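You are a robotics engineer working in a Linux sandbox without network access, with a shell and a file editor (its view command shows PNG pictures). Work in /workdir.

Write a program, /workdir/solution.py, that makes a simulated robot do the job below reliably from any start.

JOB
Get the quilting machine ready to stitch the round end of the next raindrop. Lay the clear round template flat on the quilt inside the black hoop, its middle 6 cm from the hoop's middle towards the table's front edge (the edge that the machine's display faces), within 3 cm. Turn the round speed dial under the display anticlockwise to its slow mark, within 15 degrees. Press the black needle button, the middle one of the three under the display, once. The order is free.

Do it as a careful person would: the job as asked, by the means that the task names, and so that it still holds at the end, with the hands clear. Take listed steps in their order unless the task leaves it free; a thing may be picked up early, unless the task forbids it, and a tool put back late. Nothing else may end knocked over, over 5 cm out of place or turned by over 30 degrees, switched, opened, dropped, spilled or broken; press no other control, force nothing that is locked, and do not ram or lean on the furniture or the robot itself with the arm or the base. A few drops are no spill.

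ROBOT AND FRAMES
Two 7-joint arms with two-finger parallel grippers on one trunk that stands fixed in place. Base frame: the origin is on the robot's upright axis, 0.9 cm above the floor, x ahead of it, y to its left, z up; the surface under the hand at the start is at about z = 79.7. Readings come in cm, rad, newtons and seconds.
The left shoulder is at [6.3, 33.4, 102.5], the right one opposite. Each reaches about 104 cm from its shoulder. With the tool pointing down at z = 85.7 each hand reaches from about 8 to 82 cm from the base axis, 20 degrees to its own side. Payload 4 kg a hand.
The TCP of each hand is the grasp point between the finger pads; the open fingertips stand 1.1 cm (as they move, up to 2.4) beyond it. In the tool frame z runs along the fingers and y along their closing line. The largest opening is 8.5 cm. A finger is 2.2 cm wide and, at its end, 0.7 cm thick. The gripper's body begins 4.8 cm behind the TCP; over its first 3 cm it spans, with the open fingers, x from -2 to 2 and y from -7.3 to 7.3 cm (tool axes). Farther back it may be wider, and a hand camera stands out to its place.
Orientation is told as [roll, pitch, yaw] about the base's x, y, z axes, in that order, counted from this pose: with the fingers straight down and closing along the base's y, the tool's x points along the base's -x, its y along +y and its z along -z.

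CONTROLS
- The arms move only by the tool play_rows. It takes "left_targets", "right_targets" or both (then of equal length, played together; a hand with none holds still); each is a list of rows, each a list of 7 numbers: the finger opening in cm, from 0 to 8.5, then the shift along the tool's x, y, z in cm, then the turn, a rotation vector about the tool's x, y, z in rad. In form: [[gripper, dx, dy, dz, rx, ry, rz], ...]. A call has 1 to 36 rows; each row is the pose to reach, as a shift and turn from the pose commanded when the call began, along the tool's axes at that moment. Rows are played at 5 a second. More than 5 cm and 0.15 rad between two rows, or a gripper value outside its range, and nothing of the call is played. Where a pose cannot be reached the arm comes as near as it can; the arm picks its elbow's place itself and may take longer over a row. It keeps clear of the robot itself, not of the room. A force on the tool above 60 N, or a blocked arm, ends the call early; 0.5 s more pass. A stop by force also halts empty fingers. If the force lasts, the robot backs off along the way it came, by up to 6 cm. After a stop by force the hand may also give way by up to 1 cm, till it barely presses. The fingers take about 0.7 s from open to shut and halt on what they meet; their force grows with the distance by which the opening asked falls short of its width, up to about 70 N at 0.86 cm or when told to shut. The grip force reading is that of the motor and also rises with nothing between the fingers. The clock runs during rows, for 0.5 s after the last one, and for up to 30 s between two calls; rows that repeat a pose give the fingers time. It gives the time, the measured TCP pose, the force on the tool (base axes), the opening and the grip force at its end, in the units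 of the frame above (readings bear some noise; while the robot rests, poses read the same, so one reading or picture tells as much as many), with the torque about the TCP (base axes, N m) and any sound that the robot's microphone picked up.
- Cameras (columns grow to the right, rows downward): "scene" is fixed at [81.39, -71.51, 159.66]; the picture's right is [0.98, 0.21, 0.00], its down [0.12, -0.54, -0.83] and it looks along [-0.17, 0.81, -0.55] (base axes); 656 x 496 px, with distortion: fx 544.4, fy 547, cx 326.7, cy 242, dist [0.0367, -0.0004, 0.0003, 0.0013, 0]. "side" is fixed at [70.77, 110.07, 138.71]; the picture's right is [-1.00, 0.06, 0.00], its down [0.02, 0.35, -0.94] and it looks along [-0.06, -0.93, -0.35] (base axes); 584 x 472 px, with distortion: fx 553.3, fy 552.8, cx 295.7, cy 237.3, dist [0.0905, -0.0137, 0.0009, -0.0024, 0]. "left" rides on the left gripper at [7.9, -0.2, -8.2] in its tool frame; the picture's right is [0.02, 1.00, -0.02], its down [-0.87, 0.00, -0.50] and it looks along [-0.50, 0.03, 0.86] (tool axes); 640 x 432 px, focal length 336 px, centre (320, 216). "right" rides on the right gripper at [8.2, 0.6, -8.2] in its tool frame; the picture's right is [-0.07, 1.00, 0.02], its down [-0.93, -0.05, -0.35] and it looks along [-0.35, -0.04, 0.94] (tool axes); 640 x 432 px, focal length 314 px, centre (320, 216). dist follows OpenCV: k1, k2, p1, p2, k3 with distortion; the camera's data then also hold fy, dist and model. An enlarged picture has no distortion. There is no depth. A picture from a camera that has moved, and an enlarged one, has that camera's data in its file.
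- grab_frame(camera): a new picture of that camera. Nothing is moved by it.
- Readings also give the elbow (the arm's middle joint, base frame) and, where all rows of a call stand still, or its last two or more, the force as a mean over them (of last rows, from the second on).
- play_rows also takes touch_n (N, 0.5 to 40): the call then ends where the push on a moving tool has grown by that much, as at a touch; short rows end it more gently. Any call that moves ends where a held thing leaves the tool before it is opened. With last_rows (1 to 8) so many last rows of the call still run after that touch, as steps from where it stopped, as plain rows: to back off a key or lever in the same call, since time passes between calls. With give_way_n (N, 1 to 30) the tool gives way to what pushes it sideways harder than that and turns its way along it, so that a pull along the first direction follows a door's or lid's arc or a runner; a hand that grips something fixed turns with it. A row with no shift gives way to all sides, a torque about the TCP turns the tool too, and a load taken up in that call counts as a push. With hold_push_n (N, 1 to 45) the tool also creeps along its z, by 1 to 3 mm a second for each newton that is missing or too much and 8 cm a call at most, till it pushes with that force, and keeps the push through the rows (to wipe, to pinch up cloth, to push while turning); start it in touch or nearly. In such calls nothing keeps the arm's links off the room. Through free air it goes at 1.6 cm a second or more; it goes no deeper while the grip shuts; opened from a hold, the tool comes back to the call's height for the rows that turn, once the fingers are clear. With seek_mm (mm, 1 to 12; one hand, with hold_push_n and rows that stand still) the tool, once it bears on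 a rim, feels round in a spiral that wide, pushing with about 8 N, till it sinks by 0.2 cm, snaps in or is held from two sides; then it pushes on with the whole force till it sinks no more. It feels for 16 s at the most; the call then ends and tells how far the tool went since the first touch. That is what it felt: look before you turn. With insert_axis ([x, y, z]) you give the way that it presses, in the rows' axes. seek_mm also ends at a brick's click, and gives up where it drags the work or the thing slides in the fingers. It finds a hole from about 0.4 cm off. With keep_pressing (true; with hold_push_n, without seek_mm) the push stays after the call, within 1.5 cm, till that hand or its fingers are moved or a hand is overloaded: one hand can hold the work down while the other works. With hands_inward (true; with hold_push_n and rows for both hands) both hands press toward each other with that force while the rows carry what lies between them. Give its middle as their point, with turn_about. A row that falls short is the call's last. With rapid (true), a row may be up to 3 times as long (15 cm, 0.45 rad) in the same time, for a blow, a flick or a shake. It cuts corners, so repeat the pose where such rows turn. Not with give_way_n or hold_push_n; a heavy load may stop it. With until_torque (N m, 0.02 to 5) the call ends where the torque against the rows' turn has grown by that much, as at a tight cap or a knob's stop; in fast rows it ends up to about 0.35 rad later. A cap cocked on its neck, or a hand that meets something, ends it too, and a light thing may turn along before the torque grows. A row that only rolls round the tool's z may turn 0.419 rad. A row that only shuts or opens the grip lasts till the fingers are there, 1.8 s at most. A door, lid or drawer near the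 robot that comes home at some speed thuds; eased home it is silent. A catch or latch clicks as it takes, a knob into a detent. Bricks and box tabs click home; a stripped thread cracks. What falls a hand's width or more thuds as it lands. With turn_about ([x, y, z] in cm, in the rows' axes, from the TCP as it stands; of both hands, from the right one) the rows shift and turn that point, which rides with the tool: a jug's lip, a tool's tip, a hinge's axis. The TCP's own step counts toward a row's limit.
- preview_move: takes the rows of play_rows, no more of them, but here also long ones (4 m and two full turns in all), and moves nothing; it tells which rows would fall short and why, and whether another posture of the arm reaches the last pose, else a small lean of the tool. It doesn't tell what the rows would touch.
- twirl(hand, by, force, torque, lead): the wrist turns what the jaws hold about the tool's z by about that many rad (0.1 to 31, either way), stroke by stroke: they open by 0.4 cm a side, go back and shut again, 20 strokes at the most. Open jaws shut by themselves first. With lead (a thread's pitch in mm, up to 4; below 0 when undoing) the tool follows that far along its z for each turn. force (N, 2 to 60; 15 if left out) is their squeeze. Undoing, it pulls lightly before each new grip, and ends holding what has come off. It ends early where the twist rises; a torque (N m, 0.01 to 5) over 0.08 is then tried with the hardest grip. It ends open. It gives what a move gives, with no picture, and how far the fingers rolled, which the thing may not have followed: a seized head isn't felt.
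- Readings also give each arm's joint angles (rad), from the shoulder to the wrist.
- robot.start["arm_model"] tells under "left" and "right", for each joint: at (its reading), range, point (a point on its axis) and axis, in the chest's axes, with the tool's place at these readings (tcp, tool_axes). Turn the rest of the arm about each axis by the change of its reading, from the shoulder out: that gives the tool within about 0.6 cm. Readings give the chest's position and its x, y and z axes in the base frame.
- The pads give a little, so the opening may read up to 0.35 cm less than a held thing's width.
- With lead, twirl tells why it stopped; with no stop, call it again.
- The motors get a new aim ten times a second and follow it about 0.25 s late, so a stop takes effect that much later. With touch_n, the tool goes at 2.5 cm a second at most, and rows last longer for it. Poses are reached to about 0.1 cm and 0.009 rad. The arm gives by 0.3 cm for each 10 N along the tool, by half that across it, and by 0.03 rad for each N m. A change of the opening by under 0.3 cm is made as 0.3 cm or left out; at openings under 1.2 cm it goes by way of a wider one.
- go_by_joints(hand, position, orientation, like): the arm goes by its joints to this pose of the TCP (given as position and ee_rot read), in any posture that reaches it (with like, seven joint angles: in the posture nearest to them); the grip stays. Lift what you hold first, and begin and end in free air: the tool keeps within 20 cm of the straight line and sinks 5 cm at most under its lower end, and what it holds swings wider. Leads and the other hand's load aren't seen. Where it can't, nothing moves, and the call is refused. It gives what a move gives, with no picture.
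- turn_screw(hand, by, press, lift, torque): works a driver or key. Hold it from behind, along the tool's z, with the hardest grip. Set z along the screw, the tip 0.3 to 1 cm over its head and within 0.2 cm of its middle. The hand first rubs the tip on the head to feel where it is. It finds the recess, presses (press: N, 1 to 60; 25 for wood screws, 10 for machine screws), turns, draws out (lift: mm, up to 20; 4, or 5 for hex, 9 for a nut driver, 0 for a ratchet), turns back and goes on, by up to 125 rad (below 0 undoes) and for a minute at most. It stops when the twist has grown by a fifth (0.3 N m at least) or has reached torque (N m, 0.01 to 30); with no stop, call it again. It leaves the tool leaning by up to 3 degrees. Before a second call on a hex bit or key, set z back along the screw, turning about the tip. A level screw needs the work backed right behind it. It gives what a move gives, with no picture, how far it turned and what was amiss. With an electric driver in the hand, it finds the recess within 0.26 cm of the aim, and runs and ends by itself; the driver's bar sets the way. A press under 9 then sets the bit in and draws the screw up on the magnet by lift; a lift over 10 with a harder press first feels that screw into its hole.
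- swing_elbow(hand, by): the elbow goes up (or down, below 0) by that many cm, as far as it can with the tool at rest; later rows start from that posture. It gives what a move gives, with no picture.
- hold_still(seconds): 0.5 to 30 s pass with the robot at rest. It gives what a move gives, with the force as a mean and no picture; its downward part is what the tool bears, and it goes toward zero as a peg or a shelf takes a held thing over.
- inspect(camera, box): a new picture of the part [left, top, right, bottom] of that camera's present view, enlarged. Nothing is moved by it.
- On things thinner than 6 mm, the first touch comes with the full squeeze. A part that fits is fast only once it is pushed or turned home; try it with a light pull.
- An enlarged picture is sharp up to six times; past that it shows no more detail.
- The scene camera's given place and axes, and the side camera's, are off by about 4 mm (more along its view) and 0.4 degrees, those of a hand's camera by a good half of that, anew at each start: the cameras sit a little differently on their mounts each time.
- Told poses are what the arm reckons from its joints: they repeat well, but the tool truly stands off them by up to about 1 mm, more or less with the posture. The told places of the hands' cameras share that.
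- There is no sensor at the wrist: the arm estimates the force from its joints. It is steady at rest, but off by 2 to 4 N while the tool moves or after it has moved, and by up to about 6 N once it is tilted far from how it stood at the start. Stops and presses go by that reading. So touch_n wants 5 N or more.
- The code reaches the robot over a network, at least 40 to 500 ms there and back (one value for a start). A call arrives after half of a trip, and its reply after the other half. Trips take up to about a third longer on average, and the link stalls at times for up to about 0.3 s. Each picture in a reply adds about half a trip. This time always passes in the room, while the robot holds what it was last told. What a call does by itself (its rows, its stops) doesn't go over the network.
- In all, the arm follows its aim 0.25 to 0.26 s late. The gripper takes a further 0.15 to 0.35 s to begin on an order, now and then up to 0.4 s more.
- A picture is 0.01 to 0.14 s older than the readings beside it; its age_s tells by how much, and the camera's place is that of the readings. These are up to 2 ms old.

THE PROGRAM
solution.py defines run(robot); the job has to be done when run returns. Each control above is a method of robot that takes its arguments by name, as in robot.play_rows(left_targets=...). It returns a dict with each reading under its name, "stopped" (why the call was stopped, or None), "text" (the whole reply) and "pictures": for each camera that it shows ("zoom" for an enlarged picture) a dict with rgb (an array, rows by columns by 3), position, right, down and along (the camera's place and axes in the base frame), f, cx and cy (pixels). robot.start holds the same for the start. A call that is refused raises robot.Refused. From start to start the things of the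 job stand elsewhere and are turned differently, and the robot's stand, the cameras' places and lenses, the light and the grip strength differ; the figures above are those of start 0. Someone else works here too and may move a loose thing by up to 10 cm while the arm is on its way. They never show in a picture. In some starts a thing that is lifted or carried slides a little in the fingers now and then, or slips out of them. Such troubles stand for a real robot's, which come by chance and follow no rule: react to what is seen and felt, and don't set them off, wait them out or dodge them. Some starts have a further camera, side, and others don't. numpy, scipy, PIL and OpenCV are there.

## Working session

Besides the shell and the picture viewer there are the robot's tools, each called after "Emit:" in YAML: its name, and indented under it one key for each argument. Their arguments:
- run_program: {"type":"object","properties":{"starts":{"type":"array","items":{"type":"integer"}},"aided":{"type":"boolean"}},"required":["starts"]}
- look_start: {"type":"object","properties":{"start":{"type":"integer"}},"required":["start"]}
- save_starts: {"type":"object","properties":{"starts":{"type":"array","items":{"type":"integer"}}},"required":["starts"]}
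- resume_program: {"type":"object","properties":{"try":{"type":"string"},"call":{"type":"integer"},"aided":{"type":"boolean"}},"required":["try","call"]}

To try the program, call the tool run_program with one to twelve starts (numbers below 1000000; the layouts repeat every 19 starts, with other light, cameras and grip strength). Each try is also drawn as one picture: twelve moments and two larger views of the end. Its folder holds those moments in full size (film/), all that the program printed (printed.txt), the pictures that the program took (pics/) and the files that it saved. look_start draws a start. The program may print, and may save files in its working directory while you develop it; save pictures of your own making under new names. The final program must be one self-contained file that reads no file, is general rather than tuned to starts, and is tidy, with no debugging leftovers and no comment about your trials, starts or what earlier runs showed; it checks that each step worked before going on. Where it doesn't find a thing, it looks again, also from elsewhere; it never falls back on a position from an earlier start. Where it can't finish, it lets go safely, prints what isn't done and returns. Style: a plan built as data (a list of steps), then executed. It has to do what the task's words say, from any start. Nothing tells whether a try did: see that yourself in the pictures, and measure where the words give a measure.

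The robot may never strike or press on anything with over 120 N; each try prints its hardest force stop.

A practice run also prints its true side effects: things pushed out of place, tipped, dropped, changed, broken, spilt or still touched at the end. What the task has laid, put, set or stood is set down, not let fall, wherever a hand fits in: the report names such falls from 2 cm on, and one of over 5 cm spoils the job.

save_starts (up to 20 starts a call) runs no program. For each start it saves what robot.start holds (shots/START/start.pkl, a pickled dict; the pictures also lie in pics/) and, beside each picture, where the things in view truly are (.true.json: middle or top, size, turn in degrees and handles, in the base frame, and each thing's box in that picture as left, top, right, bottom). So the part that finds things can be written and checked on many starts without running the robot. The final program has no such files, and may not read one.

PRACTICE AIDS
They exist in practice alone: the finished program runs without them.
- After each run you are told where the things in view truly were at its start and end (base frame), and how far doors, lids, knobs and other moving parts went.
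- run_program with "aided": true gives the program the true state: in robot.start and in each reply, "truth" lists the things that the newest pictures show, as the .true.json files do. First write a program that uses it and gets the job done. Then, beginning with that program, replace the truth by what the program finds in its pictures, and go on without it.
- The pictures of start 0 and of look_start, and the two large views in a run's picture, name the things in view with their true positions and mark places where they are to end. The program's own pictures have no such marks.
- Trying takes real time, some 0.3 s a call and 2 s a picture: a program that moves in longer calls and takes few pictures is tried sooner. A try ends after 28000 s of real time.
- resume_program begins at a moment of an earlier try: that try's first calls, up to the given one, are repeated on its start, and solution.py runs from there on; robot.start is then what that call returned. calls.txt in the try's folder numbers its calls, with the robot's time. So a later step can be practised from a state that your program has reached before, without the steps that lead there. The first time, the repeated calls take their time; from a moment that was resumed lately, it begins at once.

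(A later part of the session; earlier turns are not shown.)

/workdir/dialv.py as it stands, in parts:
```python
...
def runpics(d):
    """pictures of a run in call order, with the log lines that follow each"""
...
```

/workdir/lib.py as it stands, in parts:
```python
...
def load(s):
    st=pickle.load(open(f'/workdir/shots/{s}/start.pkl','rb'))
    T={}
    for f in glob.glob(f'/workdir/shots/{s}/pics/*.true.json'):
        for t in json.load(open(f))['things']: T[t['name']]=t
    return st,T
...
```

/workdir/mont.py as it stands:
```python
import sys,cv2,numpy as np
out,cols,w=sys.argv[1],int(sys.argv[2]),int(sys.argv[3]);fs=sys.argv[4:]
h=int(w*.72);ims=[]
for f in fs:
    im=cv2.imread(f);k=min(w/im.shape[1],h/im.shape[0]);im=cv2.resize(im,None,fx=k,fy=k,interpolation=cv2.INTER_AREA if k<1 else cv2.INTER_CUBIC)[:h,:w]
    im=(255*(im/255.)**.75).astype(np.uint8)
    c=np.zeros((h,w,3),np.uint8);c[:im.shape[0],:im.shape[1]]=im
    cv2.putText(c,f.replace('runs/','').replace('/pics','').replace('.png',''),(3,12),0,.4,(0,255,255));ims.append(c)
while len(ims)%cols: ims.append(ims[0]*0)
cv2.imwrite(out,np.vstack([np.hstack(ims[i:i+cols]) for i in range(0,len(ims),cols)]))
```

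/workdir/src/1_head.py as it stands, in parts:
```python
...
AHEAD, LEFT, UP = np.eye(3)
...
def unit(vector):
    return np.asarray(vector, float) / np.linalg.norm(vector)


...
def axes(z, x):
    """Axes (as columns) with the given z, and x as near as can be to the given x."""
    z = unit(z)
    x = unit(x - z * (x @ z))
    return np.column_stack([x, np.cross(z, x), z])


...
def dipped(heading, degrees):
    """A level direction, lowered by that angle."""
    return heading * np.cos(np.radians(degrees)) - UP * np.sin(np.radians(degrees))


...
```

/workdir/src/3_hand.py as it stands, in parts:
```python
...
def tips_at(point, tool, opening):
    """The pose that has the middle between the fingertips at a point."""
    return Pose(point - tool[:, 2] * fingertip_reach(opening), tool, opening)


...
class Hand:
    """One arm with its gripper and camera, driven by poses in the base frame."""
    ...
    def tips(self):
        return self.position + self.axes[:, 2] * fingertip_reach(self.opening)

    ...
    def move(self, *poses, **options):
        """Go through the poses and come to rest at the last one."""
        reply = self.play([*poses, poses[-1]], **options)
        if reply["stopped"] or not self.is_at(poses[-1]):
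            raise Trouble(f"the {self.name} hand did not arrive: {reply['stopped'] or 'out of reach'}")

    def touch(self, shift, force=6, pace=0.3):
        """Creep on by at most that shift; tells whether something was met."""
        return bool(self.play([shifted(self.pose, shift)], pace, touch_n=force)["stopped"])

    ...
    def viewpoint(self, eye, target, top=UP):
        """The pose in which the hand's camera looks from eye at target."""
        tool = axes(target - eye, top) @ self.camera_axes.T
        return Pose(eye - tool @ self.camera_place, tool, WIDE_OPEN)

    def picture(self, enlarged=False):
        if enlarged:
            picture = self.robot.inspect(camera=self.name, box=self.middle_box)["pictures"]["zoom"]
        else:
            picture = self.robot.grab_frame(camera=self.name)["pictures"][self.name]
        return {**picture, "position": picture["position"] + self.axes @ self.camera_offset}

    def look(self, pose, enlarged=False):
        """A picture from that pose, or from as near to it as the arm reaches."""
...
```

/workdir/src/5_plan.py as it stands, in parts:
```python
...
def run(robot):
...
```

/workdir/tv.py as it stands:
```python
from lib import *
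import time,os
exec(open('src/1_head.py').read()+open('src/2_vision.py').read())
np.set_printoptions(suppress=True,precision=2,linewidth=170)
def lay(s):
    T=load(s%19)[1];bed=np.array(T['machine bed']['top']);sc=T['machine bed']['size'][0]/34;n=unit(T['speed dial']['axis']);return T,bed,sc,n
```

Emit:
run_program:
  starts: [57,60,62,63,65,66,67,68,69,70,72,74]
  aided: true

```text
start 57: the program ran to its end; ended at 165 s after 83 calls; force stops 0; side effects: none; picture: runs/010_start57/film.png
truly, at the start (base frame, cm): round quilting template middle [41.6, 7.5, 80.0], turned 164.0 degrees; machine bed top [93.6, 18.1, 79.7], turned -88.0 degrees; speed dial middle [86.0, 17.7, 103.4], turned to 70.0 degrees (shut 0.0, open 140.0); needle up and down button middle [86.7, 17.8, 109.2], slid to -0.0 (shut 0.0, open 0.2)
truly, at the end (base frame, cm): round quilting template middle [85.2, 17.6, 80.4], turned 151.0 degrees; machine bed top [93.6, 18.1, 79.7], turned -88.0 degrees; speed dial middle [86.0, 17.7, 103.4], turned to 0.9 degrees (shut 0.0, open 140.0); needle up and down button middle [86.7, 17.8, 109.2], slid to -0.0 (shut 0.0, open 0.2); start and stop button middle [86.6, 21.4, 109.2], slid to -0.0 (shut 0.0, open 0.2); machine lamp button middle [86.9, 14.2, 109.2], slid to -0.0 (shut 0.0, open 0.2); machine power switch middle [95.5, 22.0, 107.7], turned to 7.0 degrees (shut -7.0, open 7.0); needle bar middle [93.7, 18.1, 87.7], slid to 3.38 (shut 0.0, open 3.4)
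truly, parts that move: speed dial turns from 0 (shut) to 140 (open) degrees: 70 at the start, 0.9 to 70 on the way, 0.9 at the end; needle up and down button slides from 0 (shut) to 2 (open) mm: -0 at the start, -0 to -0 on the way, -0 at the end; machine lamp button slides from 0 (shut) to 2 (open) mm: -0 at the start, -0 to -0 on the way, -0 at the end; start and stop button slides from 0 (shut) to 2 (open) mm: -0 at the start, -0 to -0 on the way, -0 at the end; machine power switch turns from -7 (shut) to 7 (open) degrees: 7 at the start, 7 to 7 on the way, 7 at the end; foot lifter lever turns from 0 (shut) to 50 (open) degrees: -0 at the start, -0 to -0 on the way, -0 at the end; quilting foot slides from 0 (shut) to 10 (open) mm: -0 at the start, -0 to -0 on the way, -0 at the end; needle bar slides from 0 (shut) to 34 (open) mm: -0 at the start, -0 to 33.8 on the way, 33.8 at the end

start 60: the program ran to its end; ended at 161 s after 82 calls; force stops 0; side effects: none; picture: runs/010_start60/film.png
truly, at the start (base frame, cm): round quilting template middle [46.6, -0.8, 73.4], turned 147.0 degrees; machine bed top [92.0, 7.9, 73.1], turned -90.0 degrees; speed dial middle [85.0, 7.9, 94.9], turned to 70.0 degrees (shut 0.0, open 140.0); needle up and down button middle [85.7, 7.9, 100.2], slid to -0.0 (shut 0.0, open 0.2)
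truly, at the end (base frame, cm): round quilting template middle [83.6, 8.7, 73.8], turned 129.0 degrees; machine bed top [92.0, 7.9, 73.1], turned -90.0 degrees; speed dial middle [85.0, 7.9, 94.9], turned to 0.6 degrees (shut 0.0, open 140.0); needle up and down button middle [85.7, 7.9, 100.2], slid to -0.0 (shut 0.0, open 0.2); start and stop button middle [85.7, 11.2, 100.2], slid to -0.0 (shut 0.0, open 0.2); machine lamp button middle [85.7, 4.6, 100.2], slid to -0.0 (shut 0.0, open 0.2); machine power switch middle [93.9, 11.5, 98.8], turned to 7.0 degrees (shut -7.0, open 7.0)
truly, parts that move: speed dial turns from 0 (shut) to 140 (open) degrees: 70 at the start, 0.6 to 70 on the way, 0.6 at the end; needle up and down button slides from 0 (shut) to 2 (open) mm: -0 at the start, -0 to -0 on the way, -0 at the end; start and stop button slides from 0 (shut) to 2 (open) mm: -0 at the start, -0 to -0 on the way, -0 at the end; machine lamp button slides from 0 (shut) to 2 (open) mm: -0 at the start, -0 to -0 on the way, -0 at the end; machine power switch turns from -7 (shut) to 7 (open) degrees: 7 at the start, 7 to 7 on the way, 7 at the end; thread tension dial turns from 0 (shut) to 140 (open) degrees: 70 at the start, 70 to 70 on the way, 70 at the end; foot lifter lever turns from 0 (shut) to 50 (open) degrees: -0 at the start, -0 to -0 on the way, -0 at the end; quilting foot slides from 0 (shut) to 9 (open) mm: -0 at the start, -0 to -0 on the way, -0 at the end

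start 62: the program ran to its end; ended at 190 s after 83 calls; force stops 0; side effects: none; picture: runs/010_start62/film.png
truly, at the start (base frame, cm): round quilting template middle [48.1, 3.7, 80.8], turned -101.0 degrees; machine bed top [95.2, 5.2, 80.5], turned -95.0 degrees; speed dial middle [87.7, 5.8, 104.0], turned to 70.0 degrees (shut 0.0, open 140.0); needle up and down button middle [88.4, 5.8, 109.8], slid to -0.0 (shut 0.0, open 0.2)
truly, at the end (base frame, cm): round quilting template middle [87.3, 5.9, 81.2], turned -111.0 degrees; machine bed top [95.2, 5.2, 80.5], turned -95.0 degrees; speed dial middle [87.7, 5.8, 104.0], turned to 0.1 degrees (shut 0.0, open 140.0); needle up and down button middle [88.4, 5.8, 109.8], slid to -0.0 (shut 0.0, open 0.2); start and stop button middle [88.7, 9.3, 109.8], slid to -0.0 (shut 0.0, open 0.2); machine lamp button middle [88.1, 2.2, 109.8], slid to -0.0 (shut 0.0, open 0.2)
truly, parts that move: speed dial turns from 0 (shut) to 140 (open) degrees: 70 at the start, 0.1 to 70 on the way, 0.1 at the end; needle up and down button slides from 0 (shut) to 2 (open) mm: -0 at the start, -0 to -0 on the way, -0 at the end; machine lamp button slides from 0 (shut) to 2 (open) mm: -0 at the start, -0 to -0 on the way, -0 at the end; start and stop button slides from 0 (shut) to 2 (open) mm: -0 at the start, -0 to -0 on the way, -0 at the end; thread tension dial turns from 0 (shut) to 140 (open) degrees: 70 at the start, 70 to 70 on the way, 70 at the end; machine power switch turns from -7 (shut) to 7 (open) degrees: 7 at the start, 7 to 7 on the way, 7 at the end; foot lifter lever turns from 0 (shut) to 50 (open) degrees: -0 at the start, -0 to -0 on the way, -0 at the end; quilting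 foot slides from 0 (shut) to 9 (open) mm: -0 at the start, -0 to -0 on the way, -0 at the end

start 63: the program ran to its end; ended at 172 s after 82 calls; force stops 0; side effects: none; picture: runs/010_start63/film.png
truly, at the start (base frame, cm): round quilting template middle [38.4, 4.6, 73.5], turned -178.0 degrees; machine bed top [86.1, 7.9, 73.2], turned -90.0 degrees; speed dial middle [79.2, 7.9, 94.8], turned to 70.0 degrees (shut 0.0, open 140.0); needle up and down button middle [79.8, 7.9, 100.1], slid to -0.0 (shut 0.0, open 0.2); start and stop button middle [79.8, 11.1, 100.1], slid to -0.0 (shut 0.0, open 0.2); machine lamp button middle [79.9, 4.6, 100.1], slid to -0.0 (shut 0.0, open 0.2)
truly, at the end (base frame, cm): round quilting template middle [78.8, 6.5, 73.9], turned 161.0 degrees; machine bed top [86.1, 7.9, 73.2], turned -90.0 degrees; speed dial middle [79.2, 7.9, 94.8], turned to 0.9 degrees (shut 0.0, open 140.0); needle up and down button middle [79.8, 7.9, 100.1], slid to -0.0 (shut 0.0, open 0.2); start and stop button middle [79.8, 11.1, 100.1], slid to -0.0 (shut 0.0, open 0.2); machine lamp button middle [79.9, 4.6, 100.1], slid to -0.0 (shut 0.0, open 0.2); machine power switch middle [88.0, 11.4, 98.8], turned to 7.0 degrees (shut -7.0, open 7.0); foot lifter lever middle [91.7, 11.8, 93.0], turned to -0.0 degrees (shut 0.0, open 50.0); purple clip jaw middle [74.0, 58.4, 74.3], turned to -0.0 degrees (shut 0.0, open 29.0); thread tension dial middle [87.5, 4.2, 95.9], turned to 70.0 degrees (shut 0.0, open 140.0); binding clip middle [74.0, 58.4, 73.6], turned -172.0 degrees; needle bar middle [86.2, 7.9, 80.6], slid to 3.07 (shut 0.0, open 3.1); practice quilt square middle [70.1, -52.0, 73.5], its own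 corners [[58.7, -42.1, 73.6], [60.1, -63.2, 73.6], [81.3, -61.8, 73.6], [79.8, -40.7, 73.6]], 100% lying open; quilting foot middle [86.0, 9.0, 77.4], slid to -0.0 (shut 0.0, open 0.9); quilting hoop middle [84.0, 7.6, 75.3], turned -90.0 degrees
truly, parts that move: speed dial turns from 0 (shut) to 140 (open) degrees: 70 at the start, 0.9 to 70 on the way, 0.9 at the end; needle up and down button slides from 0 (shut) to 2 (open) mm: -0 at the start, -0 to -0 on the way, -0 at the end; start and stop button slides from 0 (shut) to 2 (open) mm: -0 at the start, -0 to -0 on the way, -0 at the end; machine lamp button slides from 0 (shut) to 2 (open) mm: -0 at the start, -0 to -0 on the way, -0 at the end; machine power switch turns from -7 (shut) to 7 (open) degrees: 7 at the start, 7 to 7 on the way, 7 at the end; thread tension dial turns from 0 (shut) to 140 (open) degrees: 70 at the start, 70 to 70 on the way, 70 at the end; foot lifter lever turns from 0 (shut) to 50 (open) degrees: -0 at the start, -0 to -0 on the way, -0 at the end; handwheel turns from 0 (shut) to 360 (open) degrees: 0 at the start, 0 to 179.2 on the way, 179.2 at the end

start 65: the program ran to its end; ended at 294 s after 152 calls; force stops 0; side effects: none; picture: runs/010_start65/film.png
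truly, at the start (base frame, cm): round quilting template middle [44.9, 6.1, 79.8], turned 105.0 degrees; machine bed top [89.3, 16.8, 79.6], turned -87.0 degrees; speed dial middle [81.8, 16.4, 102.8], turned to 70.0 degrees (shut 0.0, open 140.0); needle up and down button middle [82.6, 16.4, 108.5], slid to -0.0 (shut 0.0, open 0.2)
truly, at the end (base frame, cm): round quilting template middle [80.9, 16.3, 80.2], turned 66.0 degrees; machine bed top [89.3, 16.8, 79.6], turned -87.0 degrees; speed dial middle [81.8, 16.4, 102.8], turned to 1.1 degrees (shut 0.0, open 140.0); needle up and down button middle [82.6, 16.4, 108.5], slid to -0.0 (shut 0.0, open 0.2); start and stop button middle [82.4, 20.0, 108.5], slid to -0.0 (shut 0.0, open 0.2); machine lamp button middle [82.8, 12.9, 108.5], slid to -0.0 (shut 0.0, open 0.2); thread tension dial middle [91.1, 12.9, 103.9], turned to 70.0 degrees (shut 0.0, open 140.0); needle bar middle [89.4, 16.9, 87.5], slid to 3.3 (shut 0.0, open 3.3); quilting foot middle [89.1, 18.0, 84.1], slid to -0.0 (shut 0.0, open 0.9); quilting hoop middle [87.1, 16.3, 81.8], turned -87.0 degrees
truly, parts that move: speed dial turns from 0 (shut) to 140 (open) degrees: 70 at the start, 1.1 to 70.3 on the way, 1.1 at the end; needle up and down button slides from 0 (shut) to 2 (open) mm: -0 at the start, -0 to -0 on the way, -0 at the end; machine lamp button slides from 0 (shut) to 2 (open) mm: -0 at the start, -0 to -0 on the way, -0 at the end; start and stop button slides from 0 (shut) to 2 (open) mm: -0 at the start, -0 to -0 on the way, -0 at the end; thread tension dial turns from 0 (shut) to 140 (open) degrees: 70 at the start, 70 to 70 on the way, 70 at the end; needle bar slides from 0 (shut) to 33 (open) mm: -0 at the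 start, -0 to 33 on the way, 33 at the end; quilting foot slides from 0 (shut) to 9 (open) mm: -0 at the start, -0 to -0 on the way, -0 at the end; handwheel turns from 0 (shut) to 360 (open) degrees: 0 at the start, 0 to 179.2 on the way, 179.2 at the end
While trying to lay the template in the hoop: the left hand did not arrive: stopped in row 16 (left hand): the held thing left the tool; the commanded pose is now the measured one
While trying to lay the template in the hoop: the template is not in front of the pushing fingers
While trying to lay the template in the hoop: the template is not in front of the pushing fingers

start 66: the program ran to its end; ended at 172 s after 82 calls; force stops 0; side effects: none; picture: runs/010_start66/film.png
truly, at the start (base frame, cm): round quilting template middle [47.7, -5.3, 73.3], turned -2.0 degrees; machine bed top [88.4, 3.6, 73.0], turned -95.0 degrees; speed dial middle [81.6, 4.1, 94.4], turned to 70.0 degrees (shut 0.0, open 140.0); needle up and down button middle [82.2, 4.0, 99.7], slid to -0.0 (shut 0.0, open 0.2); machine lamp button middle [82.0, 0.8, 99.7], slid to -0.0 (shut 0.0, open 0.2)
truly, at the end (base frame, cm): round quilting template middle [81.1, 3.8, 73.6], turned -21.0 degrees; machine bed top [88.4, 3.6, 73.0], turned -95.0 degrees; speed dial middle [81.6, 4.1, 94.4], turned to 1.0 degrees (shut 0.0, open 140.0); needle up and down button middle [82.2, 4.0, 99.7], slid to -0.0 (shut 0.0, open 0.2); start and stop button middle [82.5, 7.3, 99.7], slid to -0.0 (shut 0.0, open 0.2); machine lamp button middle [82.0, 0.8, 99.7], slid to -0.0 (shut 0.0, open 0.2); machine power switch middle [90.6, 6.9, 98.3], turned to 7.0 degrees (shut -7.0, open 7.0); practice quilt square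 middle [67.5, -54.3, 73.3], its own corners [[57.1, -43.6, 73.3], [56.7, -64.6, 73.3], [77.7, -65.0, 73.3], [78.1, -44.0, 73.3]], 100% lying open
truly, parts that move: speed dial turns from 0 (shut) to 140 (open) degrees: 70 at the start, 1 to 70 on the way, 1 at the end; needle up and down button slides from 0 (shut) to 2 (open) mm: -0 at the start, -0 to -0 on the way, -0 at the end; machine lamp button slides from 0 (shut) to 2 (open) mm: -0 at the start, -0 to -0 on the way, -0 at the end; start and stop button slides from 0 (shut) to 2 (open) mm: -0 at the start, -0 to -0 on the way, -0 at the end; machine power switch turns from -7 (shut) to 7 (open) degrees: 7 at the start, 7 to 7 on the way, 7 at the end; foot lifter lever turns from 0 (shut) to 50 (open) degrees: -0 at the start, -0 to -0 on the way, -0 at the end; handwheel turns from 0 (shut) to 360 (open) degrees: 0 at the start, 0 to 0 on the way, 0 at the end; quilting foot slides from 0 (shut) to 9 (open) mm: -0 at the start, -0 to -0 on the way, -0 at the end

start 67: the program ran to its end; ended at 185 s after 92 calls; force stops 0; side effects: none; picture: runs/010_start67/film.png
truly, at the start (base frame, cm): round quilting template middle [38.1, -1.7, 78.6], turned -141.0 degrees; machine bed top [88.0, 9.5, 78.3], turned -87.0 degrees; speed dial middle [80.6, 9.1, 101.5], turned to 70.0 degrees (shut 0.0, open 140.0); needle up and down button middle [81.3, 9.2, 107.2], slid to -0.0 (shut 0.0, open 0.2)
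truly, at the end (base frame, cm): round quilting template middle [80.8, 8.2, 79.0], turned -158.0 degrees; machine bed top [88.0, 9.5, 78.3], turned -87.0 degrees; speed dial middle [80.6, 9.1, 101.5], turned to 1.1 degrees (shut 0.0, open 140.0); needle up and down button middle [81.3, 9.2, 107.2], slid to -0.0 (shut 0.0, open 0.2); start and stop button middle [81.1, 12.7, 107.2], slid to -0.0 (shut 0.0, open 0.2); machine lamp button middle [81.5, 5.7, 107.2], slid to -0.0 (shut 0.0, open 0.2); machine power switch middle [89.9, 13.4, 105.7], turned to 7.0 degrees (shut -7.0, open 7.0); foot lifter lever middle [93.8, 14.0, 99.5], turned to -0.0 degrees (shut 0.0, open 50.0); thread tension dial middle [89.7, 5.6, 102.6], turned to 70.0 degrees (shut 0.0, open 140.0); needle bar middle [88.1, 9.5, 86.2], slid to 3.3 (shut 0.0, open 3.3); quilting foot middle [87.9, 10.6, 82.8], slid to -0.0 (shut 0.0, open 0.9); quilting hoop middle [86.1, 8.8, 80.5], turned -87.0 degrees
truly, parts that move: speed dial turns from 0 (shut) to 140 (open) degrees: 70 at the start, 1.1 to 70 on the way, 1.1 at the end; needle up and down button slides from 0 (shut) to 2 (open) mm: -0 at the start, -0 to -0 on the way, -0 at the end; machine lamp button slides from 0 (shut) to 2 (open) mm: -0 at the start, -0 to -0 on the way, -0 at the end; start and stop button slides from 0 (shut) to 2 (open) mm: -0 at the start, -0 to -0 on the way, -0 at the end; machine power switch turns from -7 (shut) to 7 (open) degrees: 7 at the start, 7 to 7 on the way, 7 at the end; thread tension dial turns from 0 (shut) to 140 (open) degrees: 70 at the start, 70 to 70 on the way, 70 at the end; foot lifter lever turns from 0 (shut) to 50 (open) degrees: -0 at the start, -0 to -0 on the way, -0 at the end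; quilting foot slides from 0 (shut) to 9 (open) mm: -0 at the start, -0 to -0 on the way, -0 at the end
While trying to lay the template in the hoop: the template is not in front of the pushing fingers

start 68: the program ran to its end; ended at 196 s after 94 calls; force stops 0; side effects: none; picture: runs/010_start68/film.png
truly, at the start (base frame, cm): round quilting template middle [38.5, 7.4, 78.0], turned -14.0 degrees; machine bed top [88.7, 11.9, 77.7], turned -87.0 degrees; speed dial middle [81.3, 11.5, 100.8], turned to 70.0 degrees (shut 0.0, open 140.0); needle up and down button middle [82.0, 11.6, 106.5], slid to -0.0 (shut 0.0, open 0.2)
truly, at the end (base frame, cm): round quilting template middle [80.8, 11.1, 78.4], turned -27.0 degrees; machine bed top [88.7, 11.9, 77.7], turned -87.0 degrees; speed dial middle [81.3, 11.5, 100.8], turned to 0.7 degrees (shut 0.0, open 140.0); needle up and down button middle [82.0, 11.6, 106.5], slid to -0.0 (shut 0.0, open 0.2); start and stop button middle [81.8, 15.1, 106.5], slid to -0.0 (shut 0.0, open 0.2); machine lamp button middle [82.2, 8.1, 106.5], slid to -0.0 (shut 0.0, open 0.2); machine power switch middle [90.6, 15.7, 105.0], turned to 7.0 degrees (shut -7.0, open 7.0); thread tension dial middle [90.4, 7.9, 101.9], turned to 70.0 degrees (shut 0.0, open 140.0); foot lifter lever middle [94.5, 16.3, 98.8], turned to -0.0 degrees (shut 0.0, open 50.0); needle bar middle [88.8, 11.9, 85.5], slid to 3.29 (shut 0.0, open 3.3); quilting foot middle [88.6, 13.0, 82.2], slid to -0.0 (shut 0.0, open 0.9); quilting hoop middle [86.6, 11.3, 79.9], turned -87.0 degrees
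truly, parts that move: speed dial turns from 0 (shut) to 140 (open) degrees: 70 at the start, 0.7 to 70 on the way, 0.7 at the end; needle up and down button slides from 0 (shut) to 2 (open) mm: -0 at the start, -0 to -0 on the way, -0 at the end; machine lamp button slides from 0 (shut) to 2 (open) mm: -0 at the start, -0 to -0 on the way, -0 at the end; start and stop button slides from 0 (shut) to 2 (open) mm: -0 at the start, -0 to -0 on the way, -0 at the end; thread tension dial turns from 0 (shut) to 140 (open) degrees: 70 at the start, 70 to 70 on the way, 70 at the end; machine power switch turns from -7 (shut) to 7 (open) degrees: 7 at the start, 7 to 7 on the way, 7 at the end; foot lifter lever turns from 0 (shut) to 50 (open) degrees: -0 at the start, -0 to -0 on the way, -0 at the end; quilting foot slides from 0 (shut) to 9 (open) mm: -0 at the start, -0 to -0 on the way, -0 at the end
While trying to lay the template in the hoop: the template is not in front of the pushing fingers

start 69: the program ran to its end; ended at 63 s after 18 calls; force stops 0; side effects: none; picture: runs/010_start69/film.png
truly, at the start (base frame, cm): round quilting template middle [38.1, 3.9, 69.7], turned 112.0 degrees; machine bed top [83.0, 10.6, 69.4], turned -86.0 degrees; speed dial middle [76.4, 10.2, 90.1], turned to 70.0 degrees (shut 0.0, open 140.0); needle up and down button middle [77.0, 10.2, 95.1], slid to -0.0 (shut 0.0, open 0.2); start and stop button middle [76.8, 13.4, 95.1], slid to -0.0 (shut 0.0, open 0.2); machine lamp button middle [77.2, 7.1, 95.1], slid to -0.0 (shut 0.0, open 0.2)
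truly, at the end (base frame, cm): round quilting template middle [38.1, 3.9, 69.7], turned 112.0 degrees; machine bed top [83.0, 10.6, 69.4], turned -86.0 degrees; speed dial middle [76.4, 10.2, 90.1], turned to 70.0 degrees (shut 0.0, open 140.0); needle up and down button middle [77.0, 10.2, 95.1], slid to -0.0 (shut 0.0, open 0.2); start and stop button middle [76.8, 13.4, 95.1], slid to -0.0 (shut 0.0, open 0.2); machine lamp button middle [77.2, 7.1, 95.1], slid to -0.0 (shut 0.0, open 0.2); machine power switch middle [84.6, 14.1, 93.8], turned to 7.0 degrees (shut -7.0, open 7.0); foot lifter lever middle [88.1, 14.7, 88.3], turned to -0.0 degrees (shut 0.0, open 50.0); thread tension dial middle [84.6, 7.1, 91.1], turned to 70.0 degrees (shut 0.0, open 140.0); quilting foot middle [82.8, 11.6, 73.4], slid to -0.0 (shut 0.0, open 0.8); needle bar middle [83.1, 10.6, 73.5], slid to -0.0 (shut 0.0, open 3.0); quilting hoop middle [81.3, 10.0, 71.4], turned -86.0 degrees; practice quilt square middle [71.0, -47.5, 69.7], its own corners [[59.6, -38.7, 69.7], [62.1, -58.8, 69.7], [82.3, -56.2, 69.7], [79.7, -36.2, 69.7]], 100% lying open; purple clip jaw middle [71.9, 61.4, 70.4], turned to -0.0 degrees (shut 0.0, open 29.0); binding clip middle [71.8, 61.4, 69.8], turned -115.0 degrees
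truly, parts that move: speed dial turns from 0 (shut) to 140 (open) degrees: 70 at the start, 70 to 70 on the way, 70 at the end; needle up and down button slides from 0 (shut) to 2 (open) mm: -0 at the start, -0 to -0 on the way, -0 at the end; start and stop button slides from 0 (shut) to 2 (open) mm: -0 at the start, -0 to -0 on the way, -0 at the end; machine lamp button slides from 0 (shut) to 2 (open) mm: -0 at the start, -0 to -0 on the way, -0 at the end; machine power switch turns from -7 (shut) to 7 (open) degrees: 7 at the start, 7 to 7 on the way, 7 at the end; thread tension dial turns from 0 (shut) to 140 (open) degrees: 70 at the start, 70 to 70 on the way, 70 at the end; foot lifter lever turns from 0 (shut) to 50 (open) degrees: -0 at the start, -0 to -0 on the way, -0 at the end; handwheel turns from 0 (shut) to 360 (open) degrees: 0 at the start, 0 to 0 on the way, 0 at the end
While trying to find the machine's panel: the panel's buttons were not seen
While trying to find the machine's panel: the panel's buttons were not seen
While trying to find the machine's panel: the panel's buttons were not seen
Not done: find the machine's panel
Not done: press the needle button once
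Not done: turn the speed dial to slow
Not done: find the hoop
Not done: lay the template in the hoop

start 70: the program ran to its end; ended at 206 s after 94 calls; force stops 0; side effects: none; picture: runs/010_start70/film.png
truly, at the start (base frame, cm): round quilting template middle [48.6, -10.4, 70.3], turned -111.0 degrees; machine bed top [90.5, 2.2, 70.0], turned -94.0 degrees; speed dial middle [83.9, 2.6, 90.8], turned to 70.0 degrees (shut 0.0, open 140.0); needle up and down button middle [84.5, 2.6, 95.9], slid to -0.0 (shut 0.0, open 0.2)
truly, at the end (base frame, cm): round quilting template middle [84.1, 2.0, 70.7], turned -129.0 degrees; machine bed top [90.5, 2.2, 70.0], turned -94.0 degrees; speed dial middle [83.9, 2.6, 90.8], turned to 0.8 degrees (shut 0.0, open 140.0); needle up and down button middle [84.5, 2.6, 95.9], slid to -0.0 (shut 0.0, open 0.2); start and stop button middle [84.7, 5.7, 95.9], slid to -0.0 (shut 0.0, open 0.2); machine lamp button middle [84.3, -0.6, 95.9], slid to -0.0 (shut 0.0, open 0.2)
truly, parts that move: speed dial turns from 0 (shut) to 140 (open) degrees: 70 at the start, 0.8 to 70 on the way, 0.8 at the end; needle up and down button slides from 0 (shut) to 2 (open) mm: -0 at the start, -0 to -0 on the way, -0 at the end; machine lamp button slides from 0 (shut) to 2 (open) mm: -0 at the start, -0 to -0 on the way, -0 at the end; start and stop button slides from 0 (shut) to 2 (open) mm: -0 at the start, -0 to -0 on the way, -0 at the end; machine power switch turns from -7 (shut) to 7 (open) degrees: 7 at the start, 7 to 7 on the way, 7 at the end; foot lifter lever turns from 0 (shut) to 50 (open) degrees: -0 at the start, -0 to -0 on the way, -0 at the end; quilting foot slides from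 0 (shut) to 8 (open) mm: -0 at the start, -0 to -0 on the way, -0 at the end; needle bar slides from 0 (shut) to 30 (open) mm: -0 at the start, -0 to 29.6 on the way, 29.6 at the end
While trying to lay the template in the hoop: the template is not in front of the pushing fingers

start 72: the program ran to its end; ended at 167 s after 81 calls; force stops 0; side effects: none; picture: runs/010_start72/film.png
truly, at the start (base frame, cm): round quilting template middle [39.1, -2.4, 81.2], turned 62.0 degrees; machine bed top [91.6, 16.4, 80.9], turned -88.0 degrees; speed dial middle [83.9, 16.1, 105.0], turned to 70.0 degrees (shut 0.0, open 140.0); needle up and down button middle [84.7, 16.1, 110.9], slid to -0.0 (shut 0.0, open 0.2)
truly, at the end (base frame, cm): round quilting template middle [82.7, 16.1, 81.6], turned 51.0 degrees; machine bed top [91.6, 16.4, 80.9], turned -88.0 degrees; speed dial middle [83.9, 16.1, 105.0], turned to 0.1 degrees (shut 0.0, open 140.0); needle up and down button middle [84.7, 16.1, 110.9], slid to -0.0 (shut 0.0, open 0.2); start and stop button middle [84.5, 19.8, 110.9], slid to -0.0 (shut 0.0, open 0.2); machine lamp button middle [84.8, 12.5, 110.9], slid to -0.0 (shut 0.0, open 0.2); machine power switch middle [93.6, 20.4, 109.4], turned to 7.0 degrees (shut -7.0, open 7.0); thread tension dial middle [93.4, 12.3, 106.2], turned to 70.0 degrees (shut 0.0, open 140.0); needle bar middle [91.7, 16.4, 89.1], slid to 3.43 (shut 0.0, open 3.4); foot lifter lever middle [97.7, 20.9, 102.9], turned to -0.0 degrees (shut 0.0, open 50.0); quilting foot middle [91.5, 17.5, 85.6], slid to -0.0 (shut 0.0, open 1.0); quilting hoop middle [89.2, 16.0, 83.3], turned -88.0 degrees
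truly, parts that move: speed dial turns from 0 (shut) to 140 (open) degrees: 70 at the start, 0.1 to 70 on the way, 0.1 at the end; needle up and down button slides from 0 (shut) to 2 (open) mm: -0 at the start, -0 to -0 on the way, -0 at the end; machine lamp button slides from 0 (shut) to 2 (open) mm: -0 at the start, -0 to -0 on the way, -0 at the end; start and stop button slides from 0 (shut) to 2 (open) mm: -0 at the start, -0 to -0 on the way, -0 at the end; thread tension dial turns from 0 (shut) to 140 (open) degrees: 70 at the start, 70 to 70 on the way, 70 at the end; machine power switch turns from -7 (shut) to 7 (open) degrees: 7 at the start, 7 to 7 on the way, 7 at the end; foot lifter lever turns from 0 (shut) to 50 (open) degrees: -0 at the start, -0 to -0 on the way, -0 at the end; needle bar slides from 0 (shut) to 34 (open) mm: -0 at the start, -0 to 34.3 on the way, 34.3 at the end

start 74: the program ran to its end; ended at 193 s after 83 calls; force stops 0; side effects: none; picture: runs/010_start74/film.png
truly, at the start (base frame, cm): round quilting template middle [44.7, 6.8, 70.5], turned 130.0 degrees; machine bed top [86.9, 15.4, 70.2], turned -89.0 degrees; speed dial middle [80.2, 15.3, 91.0], turned to 70.0 degrees (shut 0.0, open 140.0); needle up and down button middle [80.9, 15.3, 96.1], slid to -0.0 (shut 0.0, open 0.2); machine lamp button middle [80.9, 12.1, 96.1], slid to -0.0 (shut 0.0, open 0.2)
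truly, at the end (base frame, cm): round quilting template middle [79.3, 15.0, 70.8], turned 112.0 degrees; machine bed top [86.9, 15.4, 70.2], turned -89.0 degrees; speed dial middle [80.2, 15.3, 91.0], turned to 0.9 degrees (shut 0.0, open 140.0); needle up and down button middle [80.9, 15.3, 96.1], slid to -0.0 (shut 0.0, open 0.2); start and stop button middle [80.8, 18.4, 96.1], slid to -0.0 (shut 0.0, open 0.2); machine lamp button middle [80.9, 12.1, 96.1], slid to -0.0 (shut 0.0, open 0.2); thread tension dial middle [88.3, 11.8, 92.0], turned to 70.0 degrees (shut 0.0, open 140.0); needle bar middle [87.0, 15.4, 77.3], slid to 2.95 (shut 0.0, open 3.0); practice quilt square middle [72.0, -42.4, 70.5], its own corners [[61.0, -33.0, 70.5], [62.6, -53.2, 70.5], [82.9, -51.7, 70.5], [81.3, -31.4, 70.5]], 100% lying open; quilting foot middle [86.8, 16.4, 74.2], slid to -0.0 (shut 0.0, open 0.8); quilting hoop middle [84.7, 15.1, 72.2], turned -90.0 degrees
truly, parts that move: speed dial turns from 0 (shut) to 140 (open) degrees: 70 at the start, 0.9 to 70 on the way, 0.9 at the end; needle up and down button slides from 0 (shut) to 2 (open) mm: -0 at the start, -0 to -0 on the way, -0 at the end; machine lamp button slides from 0 (shut) to 2 (open) mm: -0 at the start, -0 to -0 on the way, -0 at the end; start and stop button slides from 0 (shut) to 2 (open) mm: -0 at the start, -0 to -0 on the way, -0 at the end; thread tension dial turns from 0 (shut) to 140 (open) degrees: 70 at the start, 70 to 70 on the way, 70 at the end; quilting foot slides from 0 (shut) to 8 (open) mm: -0 at the start, -0 to -0 on the way, -0 at the end; needle bar slides from 0 (shut) to 30 (open) mm: -0 at the start, -0 to 29.5 on the way, 29.5 at the end; handwheel turns from 0 (shut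) to 360 (open) degrees: 0 at the start, 0 to 179.1 on the way, 179.1 at the end
```

```bash
cd /workdir && cat > nb.py <<'EOF'
import json,sys
for d in sys.argv[1:]:
    o=[];last=None
    for e in json.load(open(d+'/truths.json')):
        v=[e['truth'][k]['now'] for k in ('handwheel',) if k in e['truth']]
        if v and v!=last: o.append((e['call'],v[0]));last=v
    nb=[e['truth']['needle bar']['now'] for e in json.load(open(d+'/truths.json')) if 'needle bar' in e['truth']]
    print(d[-8:],o,nb[-1:])
EOF
python3 nb.py runs/009* runs/010*; sh_(){ sed 's/ q [-0-9. ]*/ /; s/\[0.0, 0.0, 1.0\]//' | cut -c1-150; }; grep -B4 -A1 "held thing left" runs/010_start65/log.txt | sh_; for s in 65 67 68 70; do echo == $s; grep -B8 "rim_towards False" runs/010_start$s/log.txt | sh_; done
```

```text
_start39 [(13, 0.0), (25, 179.2)] [3.1]
_start40 [(14, 0.0), (28, 179.1)] [2.98]
_start45 [(13, 0.0), (25, 179.2)] [3.27]
_start52 [(11, 0.0), (25, 179.2)] [3.37]
_start54 [(13, 0.0), (24, 179.2)] [3.19]
_start56 [(16, 0.0), (28, 179.1)] [2.94]
_start57 [(13, 0.0)] [3.38]
_start60 [(13, 0.0), (25, 179.2)] [3.09]
_start62 [(13, 0.0), (25, 179.2)] [3.35]
_start63 [(11, 0.0), (25, 179.2)] [3.07]
_start65 [(11, 0.0), (25, 179.2)] [3.3]
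_start66 [(11, 0.0)] [3.05]
_start67 [(11, 0.0), (24, 179.2)] [3.3]
_start68 [(11, 0.0), (25, 179.2)] [3.29]
_start69 [(11, 0.0)] []
_start70 [(13, 0.0), (79, 179.1)] [2.96]
_start72 [(13, 0.0), (25, 179.2)] [3.43]
_start74 [(13, 0.0), (25, 179.1)] [2.95]
#66 pl r 128.3 p 45.0 -28.1 95.8 f -2 -0 -0 w 4.99 
#67 pl r 132.3 p 68.8 -7.7 103.4 f -2 0 2 w 8.47 
#68 pic right [34.5, -19.4, 82.7] 37
    > see_hoop ([86.93, 16.45, 80.7] 12.60)
#69 pl l 136.2 p 59.3 -2.0 89.7 f 4 2 -3 w 0.0 stopped in row 16 (left hand): the held thing left the tool; the commanded pose is now the measured one
#70 pl r 137.4 p 68.7 -7.7 103.4 f -2 0 2 w 8.47 
== 65
#81 pl r 162.1 p 58.5 -8.5 94.6 f -2 -1 2 w 4.99 
#82 pic right [57.7, -9.1, 80.0] 2
    > see_disc ([57.59, -8.79, 79.85] 4.84 )
#83 pl r 164.1 p 63.1 -5.1 83.2 f -1 0 1 w 4.99 
#84 pl r 166.2 p 63.1 -5.1 81.9 f -2 -0 3 w 4.99 stopped in row 8 (right hand): touch; 
    > see_disc ([57.68, -8.75, 80.13] 4.78 )
#85 pl r 168.4 p 61.4 -6.3 82.0 f -0 -1 3 w 4.99 
#86 pic right [57.0, -9.4, 79.8] 0
    > see_rim_towards False
--
#95 pl r 185.7 p 57.8 -8.8 94.8 f -2 -1 3 w 4.99 
#96 pic right [57.0, -9.4, 79.8] 0
    > see_disc ([57.04, -8.97, 80.13] 4.81 )
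#97 pl r 187.6 p 62.3 -5.2 83.5 f -2 -2 3 w 4.99 
#98 pl r 189.9 p 62.4 -5.2 81.9 f -0 -1 4 w 4.99 stopped in row 9 (right hand): touch; 
    > see_disc ([57.03, -8.98, 80.11] 4.81 )
#99 pl r 191.8 p 60.8 -6.5 82.0 f -1 -2 2 w 4.99 
#100 pic right [56.4, -9.6, 79.8] 0
    > see_rim_towards False
== 67
#38 pl r 81.5 p 38.1 -0.8 93.4 f 1 -2 -2 w 5.0 
#39 pic right [38.1, -1.7, 78.6] 0
    > see_disc ([37.84, -1.65, 78.7] 5.15 )
#40 pl r 83.6 p 38.4 5.2 82.1 f 1 -1 -2 w 5.0 
#41 pl r 85.9 p 38.5 5.2 80.4 f 2 -1 -1 w 5.0 stopped in row 9 (right hand): touch; 
    > see_disc ([37.84, -1.67, 78.67] 5.16 )
#42 pl r 88.0 p 38.4 3.2 80.6 f 0 0 -1 w 5.0 
#43 pic right [37.3, -10.9, 78.6] 0
    > see_rim_towards False
== 68
#39 pl r 85.0 p 38.4 8.1 92.8 f -1 2 -0 w 5.03 
#40 pic right [38.5, 7.4, 78.0] 0
    > see_disc ([38.38, 7.14, 78.1] 5.14 )
#41 pl r 87.2 p 38.8 14.1 81.5 f 1 -1 0 w 5.03 
#42 pl r 89.6 p 38.7 14.0 79.8 f 1 -1 2 w 5.03 stopped in row 9 (right hand): touch; 
    > see_disc ([38.38, 7.12, 78.04] 5.16 )
#43 pl r 91.8 p 38.6 12.1 79.9 f -1 -0 -1 w 5.03 
#44 pic right [39.5, 2.3, 78.0] 0
    > see_rim_towards False
== 70
#39 pl r 88.4 p 48.5 -9.9 85.3 f -2 -1 3 w 5.04 
#40 pic right [48.6, -10.4, 70.3] 0
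    > see_disc ([48.27, -10.3, 70.5] 4.71 )
#41 pl r 90.9 p 51.5 -4.8 73.8 f -2 -0 -1 w 5.04 
#42 pl r 92.9 p 51.5 -4.7 72.7 f -1 -1 1 w 5.04 stopped in row 6 (right hand): touch; 
    > see_disc ([48.34, -10.16, 70.95] 4.62 )
#43 pl r 95.1 p 50.4 -6.4 72.9 f -1 1 -1 w 5.04 
#44 pic right [54.5, -7.0, 70.3] 0
    > see_rim_towards False
```

```bash
cd /workdir && ls runs/010_start69/pics/*left.png; python3 mont.py pics/m.png 2 640 $(ls runs/010_start69/pics/*left.png | tail -3) runs/010_start69/pics/000_scene.png
```

```text
runs/010_start69/pics/000_left.png
runs/010_start69/pics/014_left.png
runs/010_start69/pics/019_left.png
runs/010_start69/pics/024_left.png
```

View /workdir/pics/m.png

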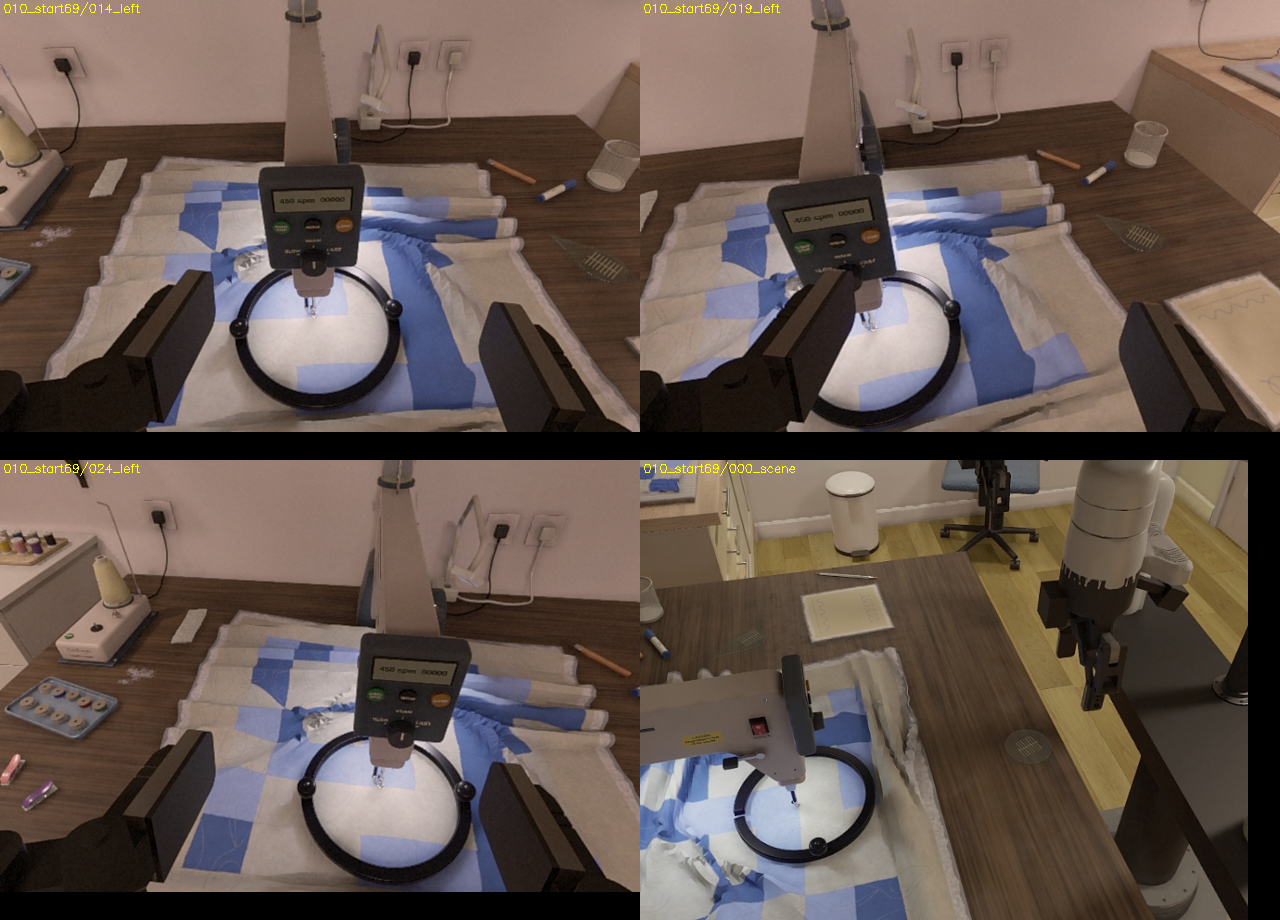

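```bash
cd /workdir && cat > cp.py <<'EOF'
import sys,subprocess
from dialv import runpics
# cp.py cols width run:call,call ...
fs=[]
for a in sys.argv[3:]:
    d,cs=a.split(':');P={l.split()[0][1:]:f for f,l,r in runpics('runs/'+d)};fs+=[P[c] for c in cs.split(',')] if cs else list(P.values())
subprocess.run(['python3','mont.py','pics/m.png',sys.argv[1],sys.argv[2]]+fs)
EOF
grep " pic " runs/010_start65/log.txt | sed -n 19,26p; python3 cp.py 2 640 010_start65:82,86,44,77 || true
```

```text
#68 pic right [34.5, -19.4, 82.7] 37
#78 pic right [57.7, -9.1, 80.0] 2
#80 pic right [57.7, -9.1, 80.0] 2
#82 pic right [57.7, -9.1, 80.0] 2
#86 pic right [57.0, -9.4, 79.8] 0
#92 pic right [57.0, -9.4, 79.8] 0
#94 pic right [57.0, -9.4, 79.8] 0
#96 pic right [57.0, -9.4, 79.8] 0Traceback (most recent call last):
  File "/workdir/cp.py", line 6, in <module>
    d,cs=a.split(':');P={l.split()[0][1:]:f for f,l,r in runpics('runs/'+d)};fs+=[P[c] for c in cs.split(',')] if cs else list(P.values())
                                                                                  ~^^^
KeyError: '77'
```

```bash
cd /workdir && python3 cp.py 2 640 010_start65:78,80,82,86; sed -n '/^#69/,/^#81/p' runs/010_start65/log.txt | cut -c1-120
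```

```text
#69 pl l 136.2 p 59.3 -2.0 89.7 f 4 2 -3 w 0.0 q -0.1 0.8 -0.8 2.0 -0.4 -0.3 -0.5 stopped in row 16 (left hand): the hel
#70 pl r 137.4 p 68.7 -7.7 103.4 f -2 0 2 w 8.47 q -0.6 1.1 -1.3 1.6 -0.1 0.3 1.2 
#71 pl r 139.0 p 65.5 -14.3 109.4 f -2 2 0 w 8.47 q -0.8 1.0 -1.4 1.6 -0.1 0.5 1.2 
#72 go r 143.5 p 42.0 -30.0 104.6 f -0 -2 2 w 8.47 q 0.1 0.1 -0.0 1.7 -0.0 1.3 -0.0 
#73 pl l 145.1 p 59.3 -2.0 89.7 f 5 2 -2 w 1.01 q -0.1 0.8 -0.8 2.0 -0.4 -0.3 -0.5 
#74 pl l 146.8 p 55.1 2.6 97.6 f 4 3 -1 w 1.01 q -0.3 0.6 -1.0 2.1 -0.4 -0.2 -0.6 
#75 go l 150.6 p 55.3 30.8 105.6 f 2 2 -3 w 1.01 q -0.6 0.2 -0.2 2.0 -1.2 0.9 0.4 
#76 pl l 152.1 p 55.4 30.8 105.5 f 5 1 -2 w 8.47 q -0.6 0.2 -0.2 2.0 -1.1 0.9 0.3 
#77 pl r 155.4 p 68.2 -7.6 103.4 f -2 0 2 w 8.47 q -0.6 0.9 -1.0 1.6 -0.7 0.4 1.8 
#78 pic right [57.7, -9.1, 80.0] 2
    > see_hoop ([87.18, 16.56, 80.7] 12.46)
    > see_disc None
#79 pl r 159.4 p 45.0 -5.2 110.3 f -2 -0 4 w 8.47 q 1.0 0.3 0.4 1.3 0.0 1.4 -0.6 
#80 pic right [57.7, -9.1, 80.0] 2
    > see_disc ([58.23, -8.77, 79.85] 4.92 [0.0, 0.0, 1.0])
#81 pl r 162.1 p 58.5 -8.5 94.6 f -2 -1 2 w 4.99 q 0.5 0.7 0.2 1.1 -0.1 1.3 0.2 
```

View /workdir/pics/m.png

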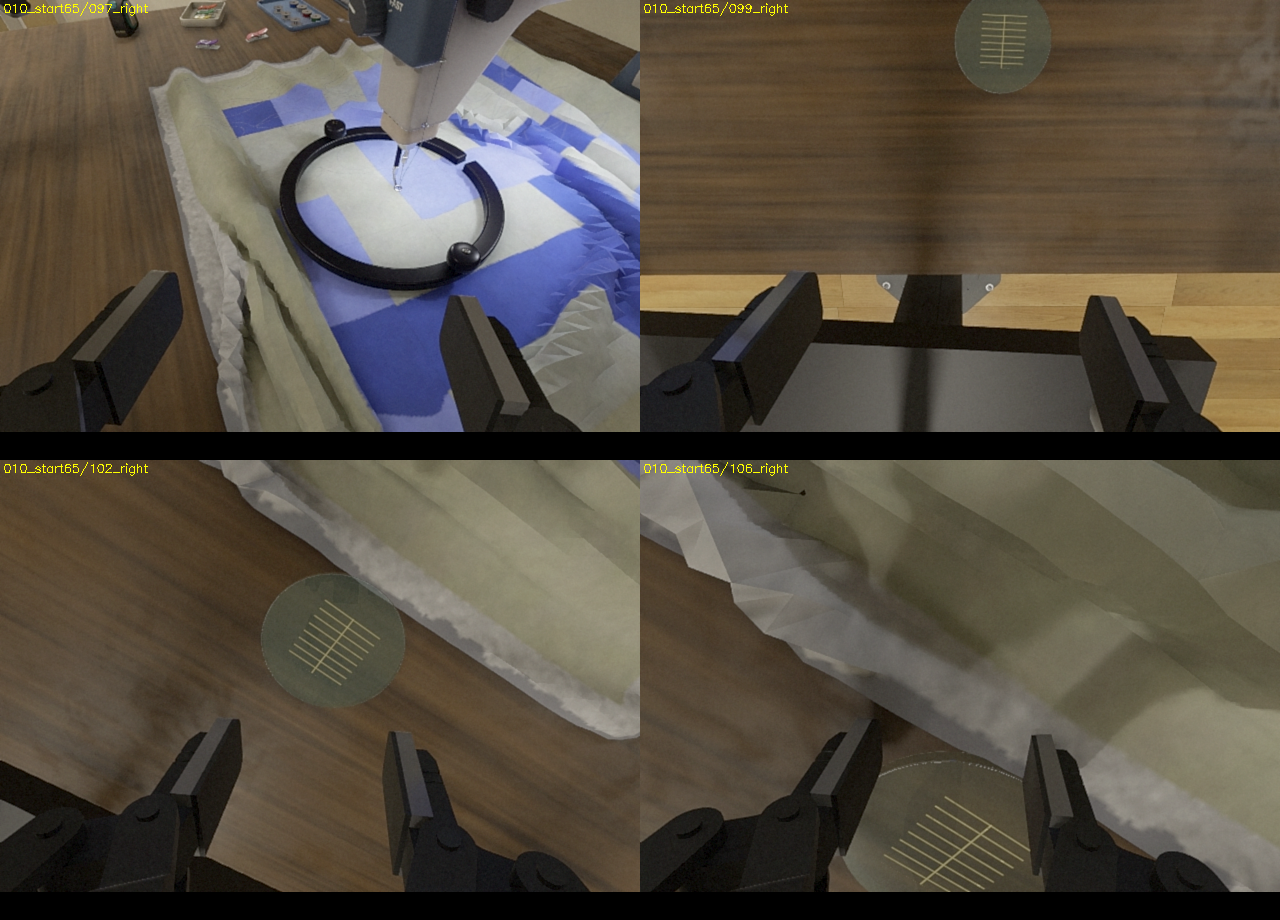

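```bash
cd /workdir && cat > e1.py <<'EOF'


def run(robot):
    R=Hand(robot,'right');top=79.55;n=unit([1,.05,0]);l=np.cross(UP,n);hoop=np.array([87.1,16.3,top])
    tool=axes(dipped(unit([1,.6,0]),65),AHEAD)
    for side in (-7,-14):
      o=[]
      for d in np.arange(-26,-11,2.0):
        p=hoop+n*d+l*side
        R.move(tips_at(p+UP*6,tool,0))
        R.touch(-UP*7,6,.4);z=R.tips[2]-.46-top;o.append((float(d),round(float(z),1)))
        if d==-20: robot.inspect(camera='scene',box=[200,130,500,380]);R.picture()
        R.move(tips_at(p+UP*6,tool,0))
      print(side,o)
    R.look(R.viewpoint(hoop-n*22-l*27+UP*34,hoop-n*10))
EOF
cat src/1_head.py src/3_hand.py e1.py > solution.py
```

```text
(no output)
```

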